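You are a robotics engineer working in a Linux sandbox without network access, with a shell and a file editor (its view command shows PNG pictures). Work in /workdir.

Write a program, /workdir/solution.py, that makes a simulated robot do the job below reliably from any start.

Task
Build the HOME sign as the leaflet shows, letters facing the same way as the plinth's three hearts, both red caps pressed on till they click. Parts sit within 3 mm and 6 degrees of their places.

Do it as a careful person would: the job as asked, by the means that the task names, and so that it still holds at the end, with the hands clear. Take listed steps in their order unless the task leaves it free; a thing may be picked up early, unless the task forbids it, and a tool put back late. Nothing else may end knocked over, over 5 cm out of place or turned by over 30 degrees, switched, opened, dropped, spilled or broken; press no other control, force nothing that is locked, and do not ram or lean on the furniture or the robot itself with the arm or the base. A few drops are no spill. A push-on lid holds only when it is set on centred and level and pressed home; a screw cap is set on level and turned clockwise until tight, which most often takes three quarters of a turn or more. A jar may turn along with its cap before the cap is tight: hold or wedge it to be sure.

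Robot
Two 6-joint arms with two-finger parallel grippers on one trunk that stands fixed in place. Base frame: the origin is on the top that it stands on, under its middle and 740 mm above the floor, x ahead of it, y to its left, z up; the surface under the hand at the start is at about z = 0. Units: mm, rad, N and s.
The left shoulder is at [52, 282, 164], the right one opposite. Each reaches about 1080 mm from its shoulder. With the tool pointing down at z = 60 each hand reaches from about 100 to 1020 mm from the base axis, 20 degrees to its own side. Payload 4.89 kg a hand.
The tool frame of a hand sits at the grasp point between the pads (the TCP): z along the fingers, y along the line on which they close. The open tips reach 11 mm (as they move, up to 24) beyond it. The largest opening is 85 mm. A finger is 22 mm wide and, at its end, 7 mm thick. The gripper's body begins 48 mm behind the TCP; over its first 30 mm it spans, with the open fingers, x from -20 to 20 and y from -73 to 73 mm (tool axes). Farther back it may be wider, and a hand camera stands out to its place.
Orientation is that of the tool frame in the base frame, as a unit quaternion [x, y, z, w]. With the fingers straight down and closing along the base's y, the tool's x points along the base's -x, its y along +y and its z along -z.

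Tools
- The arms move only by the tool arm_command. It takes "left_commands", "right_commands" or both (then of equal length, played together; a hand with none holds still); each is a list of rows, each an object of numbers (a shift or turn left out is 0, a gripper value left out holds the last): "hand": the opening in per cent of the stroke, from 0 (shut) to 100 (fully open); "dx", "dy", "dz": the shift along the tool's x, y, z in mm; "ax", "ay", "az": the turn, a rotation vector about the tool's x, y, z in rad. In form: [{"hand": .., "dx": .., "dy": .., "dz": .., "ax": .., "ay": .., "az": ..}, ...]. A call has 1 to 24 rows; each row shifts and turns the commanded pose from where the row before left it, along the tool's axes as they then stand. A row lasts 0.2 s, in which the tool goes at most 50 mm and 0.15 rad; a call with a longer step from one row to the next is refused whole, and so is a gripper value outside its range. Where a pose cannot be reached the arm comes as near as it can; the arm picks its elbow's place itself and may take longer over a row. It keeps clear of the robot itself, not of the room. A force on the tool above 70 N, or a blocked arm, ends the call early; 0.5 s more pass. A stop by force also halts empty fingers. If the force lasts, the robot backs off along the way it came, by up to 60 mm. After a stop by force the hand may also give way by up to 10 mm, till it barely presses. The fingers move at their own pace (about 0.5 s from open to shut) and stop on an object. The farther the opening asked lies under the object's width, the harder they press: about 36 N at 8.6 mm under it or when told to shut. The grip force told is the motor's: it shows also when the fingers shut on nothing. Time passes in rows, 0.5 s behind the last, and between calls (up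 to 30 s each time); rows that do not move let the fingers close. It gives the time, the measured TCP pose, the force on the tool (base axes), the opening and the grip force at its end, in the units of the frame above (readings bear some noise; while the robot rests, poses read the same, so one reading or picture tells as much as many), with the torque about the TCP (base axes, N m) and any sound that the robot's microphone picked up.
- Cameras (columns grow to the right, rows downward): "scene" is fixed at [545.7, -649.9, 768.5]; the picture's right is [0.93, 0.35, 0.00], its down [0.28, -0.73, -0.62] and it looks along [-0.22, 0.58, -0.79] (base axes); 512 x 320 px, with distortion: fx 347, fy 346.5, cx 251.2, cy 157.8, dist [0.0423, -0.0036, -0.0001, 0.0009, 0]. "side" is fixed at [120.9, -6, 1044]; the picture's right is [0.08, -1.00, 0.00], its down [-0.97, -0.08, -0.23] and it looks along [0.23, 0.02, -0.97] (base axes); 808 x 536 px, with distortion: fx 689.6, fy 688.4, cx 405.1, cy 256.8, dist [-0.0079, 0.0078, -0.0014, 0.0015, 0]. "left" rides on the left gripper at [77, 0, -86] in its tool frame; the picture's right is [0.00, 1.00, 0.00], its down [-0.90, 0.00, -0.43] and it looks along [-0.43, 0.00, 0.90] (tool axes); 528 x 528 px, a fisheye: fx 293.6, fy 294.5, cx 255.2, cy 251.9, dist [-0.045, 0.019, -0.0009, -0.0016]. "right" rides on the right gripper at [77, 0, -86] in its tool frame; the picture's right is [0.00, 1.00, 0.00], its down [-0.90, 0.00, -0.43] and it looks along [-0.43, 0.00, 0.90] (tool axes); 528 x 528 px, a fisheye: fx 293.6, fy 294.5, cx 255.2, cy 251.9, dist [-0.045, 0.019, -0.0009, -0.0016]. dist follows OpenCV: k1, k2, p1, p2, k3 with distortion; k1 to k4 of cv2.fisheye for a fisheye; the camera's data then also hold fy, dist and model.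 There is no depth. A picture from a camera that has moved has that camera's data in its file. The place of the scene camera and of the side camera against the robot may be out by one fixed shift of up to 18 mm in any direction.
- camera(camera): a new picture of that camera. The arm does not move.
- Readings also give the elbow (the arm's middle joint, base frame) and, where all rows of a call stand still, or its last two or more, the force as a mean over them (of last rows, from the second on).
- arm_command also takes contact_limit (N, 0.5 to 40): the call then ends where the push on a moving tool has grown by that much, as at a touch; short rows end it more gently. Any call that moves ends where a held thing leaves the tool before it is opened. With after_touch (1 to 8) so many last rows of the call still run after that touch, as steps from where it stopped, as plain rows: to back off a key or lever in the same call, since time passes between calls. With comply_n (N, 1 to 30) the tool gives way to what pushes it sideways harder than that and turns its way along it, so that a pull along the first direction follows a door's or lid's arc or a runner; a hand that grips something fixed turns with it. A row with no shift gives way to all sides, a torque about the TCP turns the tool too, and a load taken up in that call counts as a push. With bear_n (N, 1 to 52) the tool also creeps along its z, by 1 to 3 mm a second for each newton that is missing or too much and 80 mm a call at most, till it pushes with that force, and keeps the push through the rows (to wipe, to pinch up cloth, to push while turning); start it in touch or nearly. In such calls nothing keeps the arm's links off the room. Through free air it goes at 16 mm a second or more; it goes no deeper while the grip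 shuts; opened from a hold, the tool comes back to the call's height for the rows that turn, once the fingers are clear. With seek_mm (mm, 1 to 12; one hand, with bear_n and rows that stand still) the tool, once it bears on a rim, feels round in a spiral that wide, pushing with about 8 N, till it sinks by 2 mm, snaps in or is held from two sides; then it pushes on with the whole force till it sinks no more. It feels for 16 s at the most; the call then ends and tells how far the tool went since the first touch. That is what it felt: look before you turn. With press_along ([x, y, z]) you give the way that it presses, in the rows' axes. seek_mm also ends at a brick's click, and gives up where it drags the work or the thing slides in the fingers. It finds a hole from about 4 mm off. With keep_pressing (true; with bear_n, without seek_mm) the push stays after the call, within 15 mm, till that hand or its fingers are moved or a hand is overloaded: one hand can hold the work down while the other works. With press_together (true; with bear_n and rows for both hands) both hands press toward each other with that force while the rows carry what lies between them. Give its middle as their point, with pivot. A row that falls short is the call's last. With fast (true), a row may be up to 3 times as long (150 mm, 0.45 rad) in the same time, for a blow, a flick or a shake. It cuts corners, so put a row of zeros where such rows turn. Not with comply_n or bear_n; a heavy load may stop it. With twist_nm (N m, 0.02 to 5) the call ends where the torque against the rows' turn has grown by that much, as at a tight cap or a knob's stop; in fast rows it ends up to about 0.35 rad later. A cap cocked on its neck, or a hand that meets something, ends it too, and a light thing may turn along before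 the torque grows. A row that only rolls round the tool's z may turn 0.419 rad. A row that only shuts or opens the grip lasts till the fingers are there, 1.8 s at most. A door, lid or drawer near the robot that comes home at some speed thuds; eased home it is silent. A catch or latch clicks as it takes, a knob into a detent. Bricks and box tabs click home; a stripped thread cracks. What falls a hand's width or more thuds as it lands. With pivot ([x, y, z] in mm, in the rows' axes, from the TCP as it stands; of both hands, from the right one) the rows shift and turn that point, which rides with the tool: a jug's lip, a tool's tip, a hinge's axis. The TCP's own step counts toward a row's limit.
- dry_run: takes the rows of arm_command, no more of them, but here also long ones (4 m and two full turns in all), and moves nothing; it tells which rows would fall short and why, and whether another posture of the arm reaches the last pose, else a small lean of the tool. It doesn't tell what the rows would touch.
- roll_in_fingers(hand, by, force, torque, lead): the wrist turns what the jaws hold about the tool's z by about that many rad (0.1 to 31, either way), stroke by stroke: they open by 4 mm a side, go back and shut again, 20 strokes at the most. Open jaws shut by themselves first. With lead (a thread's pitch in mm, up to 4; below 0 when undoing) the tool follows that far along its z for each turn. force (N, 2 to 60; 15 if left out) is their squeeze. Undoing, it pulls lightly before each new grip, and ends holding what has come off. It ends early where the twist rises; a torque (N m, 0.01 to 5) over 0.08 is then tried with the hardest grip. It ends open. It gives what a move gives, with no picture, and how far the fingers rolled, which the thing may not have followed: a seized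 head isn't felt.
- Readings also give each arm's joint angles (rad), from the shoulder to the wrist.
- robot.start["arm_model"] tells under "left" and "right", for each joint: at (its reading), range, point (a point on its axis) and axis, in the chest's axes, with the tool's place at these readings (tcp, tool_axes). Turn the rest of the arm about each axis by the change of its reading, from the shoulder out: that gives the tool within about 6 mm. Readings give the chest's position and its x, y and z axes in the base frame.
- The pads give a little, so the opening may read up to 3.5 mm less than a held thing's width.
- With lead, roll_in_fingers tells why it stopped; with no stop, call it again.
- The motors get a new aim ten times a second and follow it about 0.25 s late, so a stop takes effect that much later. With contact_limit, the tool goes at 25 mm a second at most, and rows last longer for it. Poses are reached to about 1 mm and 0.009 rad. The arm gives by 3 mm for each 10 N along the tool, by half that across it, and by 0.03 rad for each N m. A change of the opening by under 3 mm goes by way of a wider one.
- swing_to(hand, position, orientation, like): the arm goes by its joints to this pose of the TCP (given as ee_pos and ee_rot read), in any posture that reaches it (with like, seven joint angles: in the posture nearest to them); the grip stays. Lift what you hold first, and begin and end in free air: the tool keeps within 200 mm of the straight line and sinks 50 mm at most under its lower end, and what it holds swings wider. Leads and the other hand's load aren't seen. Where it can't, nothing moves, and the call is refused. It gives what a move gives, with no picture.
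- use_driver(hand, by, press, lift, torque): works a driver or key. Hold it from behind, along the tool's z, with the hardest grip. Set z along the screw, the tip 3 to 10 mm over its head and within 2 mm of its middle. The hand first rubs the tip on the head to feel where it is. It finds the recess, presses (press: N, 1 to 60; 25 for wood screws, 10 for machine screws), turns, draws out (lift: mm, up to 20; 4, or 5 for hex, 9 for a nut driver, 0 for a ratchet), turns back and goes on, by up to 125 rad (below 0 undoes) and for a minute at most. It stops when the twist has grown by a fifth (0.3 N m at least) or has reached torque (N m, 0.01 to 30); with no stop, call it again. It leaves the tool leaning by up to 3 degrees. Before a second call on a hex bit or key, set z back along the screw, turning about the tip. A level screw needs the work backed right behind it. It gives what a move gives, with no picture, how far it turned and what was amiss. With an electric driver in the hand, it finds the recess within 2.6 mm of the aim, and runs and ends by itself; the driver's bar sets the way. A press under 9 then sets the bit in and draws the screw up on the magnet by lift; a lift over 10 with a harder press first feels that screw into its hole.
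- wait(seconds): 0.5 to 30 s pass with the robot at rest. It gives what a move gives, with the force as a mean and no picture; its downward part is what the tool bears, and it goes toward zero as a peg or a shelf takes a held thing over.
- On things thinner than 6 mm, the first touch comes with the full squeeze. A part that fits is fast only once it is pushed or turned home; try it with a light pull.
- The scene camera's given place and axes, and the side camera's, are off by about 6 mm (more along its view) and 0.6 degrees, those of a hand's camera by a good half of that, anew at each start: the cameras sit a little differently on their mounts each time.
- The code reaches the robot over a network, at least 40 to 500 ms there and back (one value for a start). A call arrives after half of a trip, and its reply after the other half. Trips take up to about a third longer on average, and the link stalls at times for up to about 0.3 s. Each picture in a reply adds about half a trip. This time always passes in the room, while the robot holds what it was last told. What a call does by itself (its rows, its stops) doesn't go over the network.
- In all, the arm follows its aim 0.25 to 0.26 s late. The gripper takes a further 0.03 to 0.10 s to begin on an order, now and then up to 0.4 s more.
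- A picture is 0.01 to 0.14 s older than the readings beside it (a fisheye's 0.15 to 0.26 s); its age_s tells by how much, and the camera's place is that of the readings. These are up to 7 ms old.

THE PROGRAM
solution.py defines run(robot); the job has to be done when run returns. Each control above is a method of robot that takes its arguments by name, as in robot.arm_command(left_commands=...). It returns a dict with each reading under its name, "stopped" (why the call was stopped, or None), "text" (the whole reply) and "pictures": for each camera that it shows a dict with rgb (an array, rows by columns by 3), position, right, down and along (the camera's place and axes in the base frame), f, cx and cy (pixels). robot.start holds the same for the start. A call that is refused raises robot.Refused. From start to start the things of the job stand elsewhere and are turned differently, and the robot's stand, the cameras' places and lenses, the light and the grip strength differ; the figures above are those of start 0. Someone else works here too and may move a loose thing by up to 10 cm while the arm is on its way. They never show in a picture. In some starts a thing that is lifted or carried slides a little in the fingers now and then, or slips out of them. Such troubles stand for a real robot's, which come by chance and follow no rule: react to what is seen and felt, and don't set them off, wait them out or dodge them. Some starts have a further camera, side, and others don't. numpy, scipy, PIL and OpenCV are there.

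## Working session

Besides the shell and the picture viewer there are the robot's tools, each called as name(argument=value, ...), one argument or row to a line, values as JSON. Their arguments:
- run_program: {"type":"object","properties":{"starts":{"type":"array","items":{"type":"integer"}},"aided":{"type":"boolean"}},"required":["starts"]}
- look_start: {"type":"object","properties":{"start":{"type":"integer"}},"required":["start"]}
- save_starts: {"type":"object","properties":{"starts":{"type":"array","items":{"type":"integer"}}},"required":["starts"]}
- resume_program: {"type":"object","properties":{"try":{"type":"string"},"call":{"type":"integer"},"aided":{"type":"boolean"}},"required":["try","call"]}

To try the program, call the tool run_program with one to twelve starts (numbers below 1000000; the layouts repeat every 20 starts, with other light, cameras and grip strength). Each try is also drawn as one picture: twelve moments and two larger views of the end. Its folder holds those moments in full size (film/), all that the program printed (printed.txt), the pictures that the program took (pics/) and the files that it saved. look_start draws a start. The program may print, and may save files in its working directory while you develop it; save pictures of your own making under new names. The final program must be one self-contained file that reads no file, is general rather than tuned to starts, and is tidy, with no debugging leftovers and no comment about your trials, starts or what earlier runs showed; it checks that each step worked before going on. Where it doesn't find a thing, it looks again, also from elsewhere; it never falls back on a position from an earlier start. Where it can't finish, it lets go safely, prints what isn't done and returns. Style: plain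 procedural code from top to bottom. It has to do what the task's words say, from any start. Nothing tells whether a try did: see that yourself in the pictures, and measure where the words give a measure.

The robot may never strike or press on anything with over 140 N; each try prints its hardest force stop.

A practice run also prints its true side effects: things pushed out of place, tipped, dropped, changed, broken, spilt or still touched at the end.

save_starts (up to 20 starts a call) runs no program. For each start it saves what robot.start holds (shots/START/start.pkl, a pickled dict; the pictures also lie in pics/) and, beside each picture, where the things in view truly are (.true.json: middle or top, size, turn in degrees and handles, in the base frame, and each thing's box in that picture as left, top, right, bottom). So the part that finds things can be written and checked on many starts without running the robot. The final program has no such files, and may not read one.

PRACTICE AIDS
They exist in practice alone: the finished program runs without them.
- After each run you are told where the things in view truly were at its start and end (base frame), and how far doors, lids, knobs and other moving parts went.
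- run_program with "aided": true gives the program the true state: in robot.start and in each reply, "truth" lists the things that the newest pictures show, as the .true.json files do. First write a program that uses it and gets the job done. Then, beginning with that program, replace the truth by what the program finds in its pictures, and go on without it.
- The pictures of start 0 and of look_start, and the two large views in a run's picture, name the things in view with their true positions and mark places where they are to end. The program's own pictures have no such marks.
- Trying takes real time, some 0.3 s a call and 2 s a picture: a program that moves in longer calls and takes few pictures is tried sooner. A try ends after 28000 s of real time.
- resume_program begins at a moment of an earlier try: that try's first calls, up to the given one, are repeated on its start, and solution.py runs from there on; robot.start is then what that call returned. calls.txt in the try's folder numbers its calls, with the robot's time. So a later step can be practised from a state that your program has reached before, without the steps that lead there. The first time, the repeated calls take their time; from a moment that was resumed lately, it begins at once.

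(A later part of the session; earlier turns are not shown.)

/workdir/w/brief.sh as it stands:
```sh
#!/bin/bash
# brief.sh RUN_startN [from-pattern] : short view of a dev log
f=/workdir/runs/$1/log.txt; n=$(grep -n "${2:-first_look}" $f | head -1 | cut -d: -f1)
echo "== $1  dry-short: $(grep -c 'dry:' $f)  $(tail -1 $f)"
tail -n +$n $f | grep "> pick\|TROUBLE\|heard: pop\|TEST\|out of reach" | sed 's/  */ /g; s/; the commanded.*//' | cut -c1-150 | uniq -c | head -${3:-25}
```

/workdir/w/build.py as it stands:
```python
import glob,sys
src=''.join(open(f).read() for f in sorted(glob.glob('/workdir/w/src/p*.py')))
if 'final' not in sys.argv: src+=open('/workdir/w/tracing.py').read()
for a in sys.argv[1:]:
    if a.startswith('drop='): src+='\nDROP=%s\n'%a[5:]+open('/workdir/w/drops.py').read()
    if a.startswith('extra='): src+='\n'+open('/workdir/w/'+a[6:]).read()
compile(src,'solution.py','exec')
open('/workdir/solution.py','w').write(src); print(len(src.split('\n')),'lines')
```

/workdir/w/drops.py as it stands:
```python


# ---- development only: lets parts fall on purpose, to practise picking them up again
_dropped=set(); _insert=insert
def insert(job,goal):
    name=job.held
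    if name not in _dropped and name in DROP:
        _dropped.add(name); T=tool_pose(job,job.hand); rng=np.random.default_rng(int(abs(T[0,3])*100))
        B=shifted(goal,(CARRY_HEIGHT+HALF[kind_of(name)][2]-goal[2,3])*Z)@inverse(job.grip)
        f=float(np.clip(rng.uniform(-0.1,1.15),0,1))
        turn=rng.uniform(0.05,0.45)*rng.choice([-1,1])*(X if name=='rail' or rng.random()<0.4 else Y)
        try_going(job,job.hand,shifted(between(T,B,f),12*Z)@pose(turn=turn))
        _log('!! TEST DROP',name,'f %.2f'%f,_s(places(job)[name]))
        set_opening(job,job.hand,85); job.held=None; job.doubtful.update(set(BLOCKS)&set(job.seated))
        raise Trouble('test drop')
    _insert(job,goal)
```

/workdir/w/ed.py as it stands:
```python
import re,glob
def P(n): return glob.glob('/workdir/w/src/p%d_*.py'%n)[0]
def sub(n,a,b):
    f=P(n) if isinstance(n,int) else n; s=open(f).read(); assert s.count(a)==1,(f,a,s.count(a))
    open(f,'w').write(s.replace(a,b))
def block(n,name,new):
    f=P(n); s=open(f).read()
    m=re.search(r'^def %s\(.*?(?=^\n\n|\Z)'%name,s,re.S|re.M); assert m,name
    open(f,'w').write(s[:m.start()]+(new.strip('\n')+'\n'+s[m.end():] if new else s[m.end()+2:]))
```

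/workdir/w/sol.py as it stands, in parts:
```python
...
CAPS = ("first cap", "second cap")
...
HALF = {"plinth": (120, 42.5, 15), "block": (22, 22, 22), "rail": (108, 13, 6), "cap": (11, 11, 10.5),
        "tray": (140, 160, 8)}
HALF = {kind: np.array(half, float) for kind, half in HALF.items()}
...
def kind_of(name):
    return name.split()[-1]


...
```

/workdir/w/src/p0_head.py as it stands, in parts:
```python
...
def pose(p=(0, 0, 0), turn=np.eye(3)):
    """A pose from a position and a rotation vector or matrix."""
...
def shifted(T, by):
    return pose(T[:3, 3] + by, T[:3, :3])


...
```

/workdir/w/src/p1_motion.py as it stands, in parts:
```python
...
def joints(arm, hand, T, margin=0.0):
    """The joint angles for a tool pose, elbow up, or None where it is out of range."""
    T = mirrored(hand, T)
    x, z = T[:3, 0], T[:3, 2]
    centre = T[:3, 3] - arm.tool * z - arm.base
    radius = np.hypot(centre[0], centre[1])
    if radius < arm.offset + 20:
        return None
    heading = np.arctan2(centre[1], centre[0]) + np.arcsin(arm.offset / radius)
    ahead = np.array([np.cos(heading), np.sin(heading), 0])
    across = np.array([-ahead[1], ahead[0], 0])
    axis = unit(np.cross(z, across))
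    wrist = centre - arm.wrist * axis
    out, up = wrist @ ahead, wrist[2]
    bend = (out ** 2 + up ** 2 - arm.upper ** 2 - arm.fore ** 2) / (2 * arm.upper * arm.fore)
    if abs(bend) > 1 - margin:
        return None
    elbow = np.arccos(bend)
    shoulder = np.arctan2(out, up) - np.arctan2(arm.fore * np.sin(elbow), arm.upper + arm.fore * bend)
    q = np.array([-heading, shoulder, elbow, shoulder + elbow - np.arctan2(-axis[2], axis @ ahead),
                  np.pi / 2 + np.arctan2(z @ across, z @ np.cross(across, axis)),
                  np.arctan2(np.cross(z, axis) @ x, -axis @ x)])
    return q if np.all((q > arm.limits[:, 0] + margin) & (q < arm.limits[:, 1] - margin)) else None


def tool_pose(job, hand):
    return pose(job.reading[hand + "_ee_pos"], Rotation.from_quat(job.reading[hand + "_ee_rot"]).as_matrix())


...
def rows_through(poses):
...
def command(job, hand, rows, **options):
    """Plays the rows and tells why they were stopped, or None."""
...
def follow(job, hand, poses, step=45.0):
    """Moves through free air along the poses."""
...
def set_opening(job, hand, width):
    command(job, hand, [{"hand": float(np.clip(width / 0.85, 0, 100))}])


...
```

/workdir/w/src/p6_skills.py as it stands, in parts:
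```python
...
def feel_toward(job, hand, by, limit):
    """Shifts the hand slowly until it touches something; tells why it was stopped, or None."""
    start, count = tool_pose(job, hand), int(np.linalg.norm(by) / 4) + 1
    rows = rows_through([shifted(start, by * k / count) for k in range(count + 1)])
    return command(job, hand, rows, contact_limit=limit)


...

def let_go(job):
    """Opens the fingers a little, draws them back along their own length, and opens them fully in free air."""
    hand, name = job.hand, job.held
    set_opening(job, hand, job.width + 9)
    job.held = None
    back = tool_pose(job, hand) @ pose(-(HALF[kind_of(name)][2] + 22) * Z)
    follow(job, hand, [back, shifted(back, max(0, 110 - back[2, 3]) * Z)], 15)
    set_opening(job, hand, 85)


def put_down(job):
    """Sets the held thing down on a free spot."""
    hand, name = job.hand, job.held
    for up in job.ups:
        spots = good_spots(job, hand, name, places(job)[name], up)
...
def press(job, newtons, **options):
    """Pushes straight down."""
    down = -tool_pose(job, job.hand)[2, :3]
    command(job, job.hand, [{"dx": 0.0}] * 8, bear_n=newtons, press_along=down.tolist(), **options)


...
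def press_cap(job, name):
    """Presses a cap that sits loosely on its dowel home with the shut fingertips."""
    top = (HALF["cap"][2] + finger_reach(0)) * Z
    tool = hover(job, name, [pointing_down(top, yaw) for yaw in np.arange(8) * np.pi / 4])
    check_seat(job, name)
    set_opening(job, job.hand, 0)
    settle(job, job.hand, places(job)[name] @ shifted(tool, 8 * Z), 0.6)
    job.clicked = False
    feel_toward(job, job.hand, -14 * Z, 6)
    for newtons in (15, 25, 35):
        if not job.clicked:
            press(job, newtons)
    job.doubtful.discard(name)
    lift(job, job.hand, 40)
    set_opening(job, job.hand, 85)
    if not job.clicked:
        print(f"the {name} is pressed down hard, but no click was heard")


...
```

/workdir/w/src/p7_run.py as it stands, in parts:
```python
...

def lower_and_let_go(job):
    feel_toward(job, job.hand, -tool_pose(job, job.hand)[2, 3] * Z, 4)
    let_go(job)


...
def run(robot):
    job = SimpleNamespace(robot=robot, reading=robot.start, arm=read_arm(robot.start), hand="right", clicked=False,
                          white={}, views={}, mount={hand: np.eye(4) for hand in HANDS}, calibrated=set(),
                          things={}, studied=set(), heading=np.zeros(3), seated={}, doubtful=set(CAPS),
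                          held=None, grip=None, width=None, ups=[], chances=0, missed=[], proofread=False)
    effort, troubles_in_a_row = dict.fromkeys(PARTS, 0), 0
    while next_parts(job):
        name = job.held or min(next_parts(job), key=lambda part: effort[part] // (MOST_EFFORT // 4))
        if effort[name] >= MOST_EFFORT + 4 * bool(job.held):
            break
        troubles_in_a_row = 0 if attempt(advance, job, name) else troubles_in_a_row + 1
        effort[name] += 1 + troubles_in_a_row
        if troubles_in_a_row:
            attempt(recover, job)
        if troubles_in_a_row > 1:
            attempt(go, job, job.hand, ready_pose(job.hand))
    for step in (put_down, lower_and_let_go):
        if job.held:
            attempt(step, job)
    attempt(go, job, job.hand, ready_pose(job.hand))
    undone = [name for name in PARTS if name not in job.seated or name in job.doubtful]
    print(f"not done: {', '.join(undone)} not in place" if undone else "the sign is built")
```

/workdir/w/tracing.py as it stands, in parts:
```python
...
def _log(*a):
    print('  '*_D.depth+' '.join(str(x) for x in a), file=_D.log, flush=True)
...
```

```bash
cd /workdir; for s in 213 223 217; do w/brief.sh 032_start$s "pick  first cap"; grep -B4 -A2 "heard: snap" runs/032_start$s/log.txt | grep "cmd" | sed 's/  */ /g; s/stop: stopped in//; s/(right hand)//; s/(left hand)//' | cut -c1-140; done
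```

```text
== 032_start213  dry-short: 1  END calls 442 pictures 70 real 458 s robot t 770.1
      1  > pick first cap plan(left T(185.4 -397.8 28.1|y10.3 t32.0) w22 gap4 grip[ 4. 0. 18.54]) {'chances': 4} @347
      1  > pick second cap plan(left T(209.1 -133.7 26.6|y-105.4 t0.0) w22 gap8 grip[-0. -0. 16.23]) {'chances': 4} @388
 cmd left 4 {'contact_limit': 8}  row 4 : TOUCH pos [ 452.4 -167.9 119.6] F [ 0.5 -0.7 1. ] w 21.2 t 656.5
 cmd left 8 {'bear_n': 11} stop: pos [ 452.2 -168. 118.4] F [-3. 1.9 12. ] w 21.2 t 658.9 heard: snap
 cmd left 1 {} stop: pos [ 452.1 -167.9 118.4] F [-0.5 0.3 0.2] w 31.3 t 660.5
 cmd left 4 {'contact_limit': 8}  row 4 : TOUCH pos [306.7 -97.9 118. ] F [0.6 0.2 1.1] w 21.5 t 725.5
 cmd left 8 {'bear_n': 11} stop: pos [306.9 -97.8 116.9] F [1.4 0.8 9.5] w 21.5 t 727.8 heard: snap
 cmd left 1 {} stop: pos [307. -97.8 116.9] F [-0.8 0.6 -0.2] w 30.1 t 729.5
== 032_start223  dry-short: 2  END calls 483 pictures 76 real 495 s robot t 791.4
      1  > pick first cap plan(right T(314.8 -198.0 26.8|y151.1 t0.0) w22 gap8 grip[ 0. -0. 16.23]) {'chances': 4} @388
      1  > pick second cap plan(right T(212.0 -521.2 32.9|y-12.3 t32.0) w22 gap5 grip[-0. 0. 20.53]) {'chances': 4} @425
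 cmd right 4 {'contact_limit': 8}  row 4 : TOUCH pos [145.7 -85.4 118. ] F [-0.1 0. 1.3] w 21.8 t 676.5
 cmd right 8 {'bear_n': 11} stop: pos [145.8 -85.7 116.5] F [-1.5 -2.6 11.3] w 21.8 t 678.8 heard: snap
 cmd right 1 {} stop: pos [145.7 -85.8 116.1] F [-0.3 0.1 0.5] w 30.7 t 680.4
 cmd right 5 {'contact_limit': 8}  row 5 : TOUCH pos [ 311.8 -100.8 117.9] F [-1.2 -0.6 0.3] w 21.4 t 760.7
 cmd right 8 {'bear_n': 11} stop: pos [ 312. -101.1 116.2] F [-5.8 -3.9 14.1] w 21.4 t 763.0 heard: snap
 cmd right 1 {} stop: pos [ 312.1 -101.1 117.4] F [0.1 0.1 0.7] w 30.4 t 765.1
== 032_start217  dry-short: 0  END calls 523 pictures 78 real 498 s robot t 780.7
      1  > pick first cap plan(right T(430.3 -156.4 26.2|y72.6 t0.0) w22 gap8 grip[-0. 0. 16.24]) {'chances': 4} @323
      1  !! TROUBLE the first cap has slipped out of the fingers
      1  !! TROUBLE the right hand was stopped: stopped in row 1 (right hand): the held thing left the tool
      1  > pick first cap plan(right T(472.9 -191.6 27.8|y52.4 t16.0) w22 gap8 grip[ 0. 0. 18.53]) {'chances': 0} @379
      1  > pick first cap plan(right T(478.2 -149.6 26.2|y151.1 t0.1) w22 gap8 grip[ 0. 0. 16.23]) {'chances': 4} @416
      1  > pick second cap plan(left T(163.4 -284.2 28.3|y-166.0 t16.0) w22 gap8 grip[-0. 0. 18.53]) {'chances': 4} @472
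 cmd right 8 {'bear_n': 11} stop: pos [ 321.8 -172.5 114.1] F [-0.4 -1.2 10.6] w 20.6 t 678.1
 cmd right 8 {'bear_n': 15} stop: pos [ 321.9 -172.5 113.9] F [-0.9 -1.3 16.2] w 20.6 t 680.3
 cmd right 1 {} stop: pos [ 321.8 -172.5 114.7] F [ 0.4 -0.4 -0.3] w 30.3 t 682.3 heard: snap
 cmd right 1 {} stop: pos [ 320.4 -173.4 141.5] F [ 0.3 -0.4 -0.5] w 85.1 t 685.4
 cmd left 4 {'contact_limit': 8} stop: pos [ 169.6 -171.9 119.6] F [-0.3 1.5 5.3] w 21.5 t 747.5
 cmd left 8 {'bear_n': 11} stop: pos [ 169.7 -171.9 116. ] F [-1.9 3.2 10.1] w 20.7 t 749.7 heard: snap
 cmd left 1 {} stop: pos [ 169.6 -171.8 115.9] F [0.5 0.1 0.5] w 30.4 t 751.2
```

```bash
cd /workdir/w; cat > e.py <<'EOF'
from ed import *
sub(1,'elbow = np.arccos(bend)','elbow = np.arccos(np.clip(bend, -1, 1))')
block(6,'let_go','''
def let_go(job):
    """Opens the fingers a little, draws them back along their own length, and opens them fully in free air.

    Returns how far the hand sprang up as the fingers opened.
    """
    hand, name, holding = job.hand, job.held, tool_pose(job, job.hand)
    set_opening(job, hand, job.width + 9)
    job.held, opened = None, tool_pose(job, hand)
    back = opened @ pose(-(HALF[kind_of(name)][2] + 22) * Z)
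    follow(job, hand, [back, shifted(back, max(0, 110 - back[2, 3]) * Z)], 15)
    set_opening(job, hand, 85)
    return opened[2, 3] - holding[2, 3]
''')
sub(6,'''    let_go(job)
    if name in CAPS and job.clicked:
        job.doubtful.discard(name)
''','''    spring = let_go(job)
    job.snapped[name] = job.clicked
    if name in CAPS and job.clicked and spring < 0.4:   # a hand that springs up pulls the cap along
        job.doubtful.discard(name)
''')
sub(6,'''    """Presses a cap that sits loosely on its dowel home with the shut fingertips."""''','''    """Presses a cap that may not be fully home on its dowel down with the shut fingertips."""''')
sub(6,'''    job.clicked = False
    feel_toward(job, job.hand, -14 * Z, 6)
    for newtons in (15, 25, 35):
        if not job.clicked:
            press(job, newtons)
''','''    job.clicked = job.snapped.get(name, False)
    feel_toward(job, job.hand, -14 * Z, 6)
    for newtons in (15, 25, 35):
        press(job, newtons)
        if job.clicked:
            break
''')
sub(7,'''                          held=None, grip=None, width=None, ups=[], chances=0, missed=[], proofread=False)''','''                          held=None, grip=None, width=None, ups=[], chances=0, missed=[], snapped={}, proofread=False)''')
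EOF
python3 e.py
cat > pop.py <<'EOF'


# ---- development only: pulls a clicked cap up a little before letting go
_let_go=let_go
def let_go(job):
    if job.held in CAPS and job.clicked:
        _log('!! TEST PULL'); z=tool_pose(job,job.hand)[2,3]
        for k in range(12):
            if tool_pose(job,job.hand)[2,3]>z+0.6: break
            command(job,job.hand,rows_through([tool_pose(job,job.hand),shifted(tool_pose(job,job.hand),0.6*Z)])+[{'dx':0.0}]*2,contact_limit=30)
        _let_go(job); return 1.0
    return _let_go(job)
EOF
cd ..; python3 w/build.py extra=pop.py
```

```text
1850 lines
```

run_program(
  starts=[214,229],
  aided=true,
)

```text
start 214: the program ran to its end; ended at 629 s after 428 calls; force stops 0; side effects: none; picture: runs/033_start214/film.png
truly, at the start (base frame, mm): sign plinth middle [265.0, -105.0, 50.0], turned -90.0 degrees; black letter block middle [160.0, -89.0, 22.0], turned 107.0 degrees; white letter block middle [429.0, -99.0, 22.0], turned 1.0 degrees; blue letter block middle [145.0, -2.0, 22.0], turned 82.0 degrees; purple letter block middle [262.0, 289.0, 27.0], turned 86.0 degrees; sign rail middle [322.0, -400.0, 19.0], turned -90.0 degrees; red dowel cap middle [187.0, -215.0, 10.0], turned -7.0 degrees; red dowel cap middle [282.0, -507.0, 15.0], turned -160.0 degrees; sign leaflet middle [588.0, -105.0, 133.0], turned -90.0 degrees; rail tray middle [312.0, -400.0, 8.0], turned -90.0 degrees; letter tray middle [276.0, 202.0, 8.0], turned -90.0 degrees
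truly, at the end (base frame, mm): sign plinth middle [264.0, -105.0, 50.0], turned -90.0 degrees; black letter block middle [265.0, -28.0, 56.0], turned -90.0 degrees; white letter block middle [264.0, -80.0, 56.0], turned -90.0 degrees; blue letter block middle [264.0, -131.0, 56.0], turned -90.0 degrees; purple letter block middle [265.0, -182.0, 56.0], turned -90.0 degrees; sign rail middle [265.0, -105.0, 84.0], turned -90.0 degrees; red dowel cap middle [264.0, -27.0, 101.0], turned 6.0 degrees; red dowel cap middle [265.0, -183.0, 102.0], turned -167.0 degrees; sign leaflet middle [588.0, -105.0, 133.0], turned -90.0 degrees; rail tray middle [312.0, -400.0, 8.0], turned -90.0 degrees
the sign is built

start 229: the program ran to its end; ended at 788 s after 461 calls; force stops 0; side effects: none; picture: runs/033_start229/film.png
truly, at the start (base frame, mm): sign plinth middle [191.0, -182.0, 50.0], turned 163.0 degrees; black letter block middle [170.0, 178.0, 27.0], turned 44.0 degrees; white letter block middle [397.0, -21.0, 22.0], turned -93.0 degrees; blue letter block middle [360.0, 141.0, 27.0], turned 89.0 degrees; purple letter block middle [267.0, 285.0, 27.0], turned -129.0 degrees; sign rail middle [339.0, -486.0, 19.0], turned -105.0 degrees; red dowel cap middle [261.0, -36.0, 10.0], turned 31.0 degrees; red dowel cap middle [420.0, -250.0, 10.0], turned -161.0 degrees; sign leaflet middle [569.0, -238.0, 133.0], turned -90.0 degrees
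truly, at the end (base frame, mm): sign plinth middle [190.0, -182.0, 50.0], turned 163.0 degrees; black letter block middle [264.0, -205.0, 56.0], turned 163.0 degrees; white letter block middle [215.0, -189.0, 56.0], turned 163.0 degrees; blue letter block middle [166.0, -174.0, 56.0], turned 163.0 degrees; purple letter block middle [115.0, -160.0, 56.0], turned 163.0 degrees; sign rail middle [190.0, -182.0, 84.0], turned -17.0 degrees; red dowel cap middle [265.0, -205.0, 101.0], turned 33.0 degrees; red dowel cap middle [116.0, -160.0, 101.0], turned -164.0 degrees; letter tray middle [262.0, 182.0, 8.0], turned -98.0 degrees
the sign is built
```

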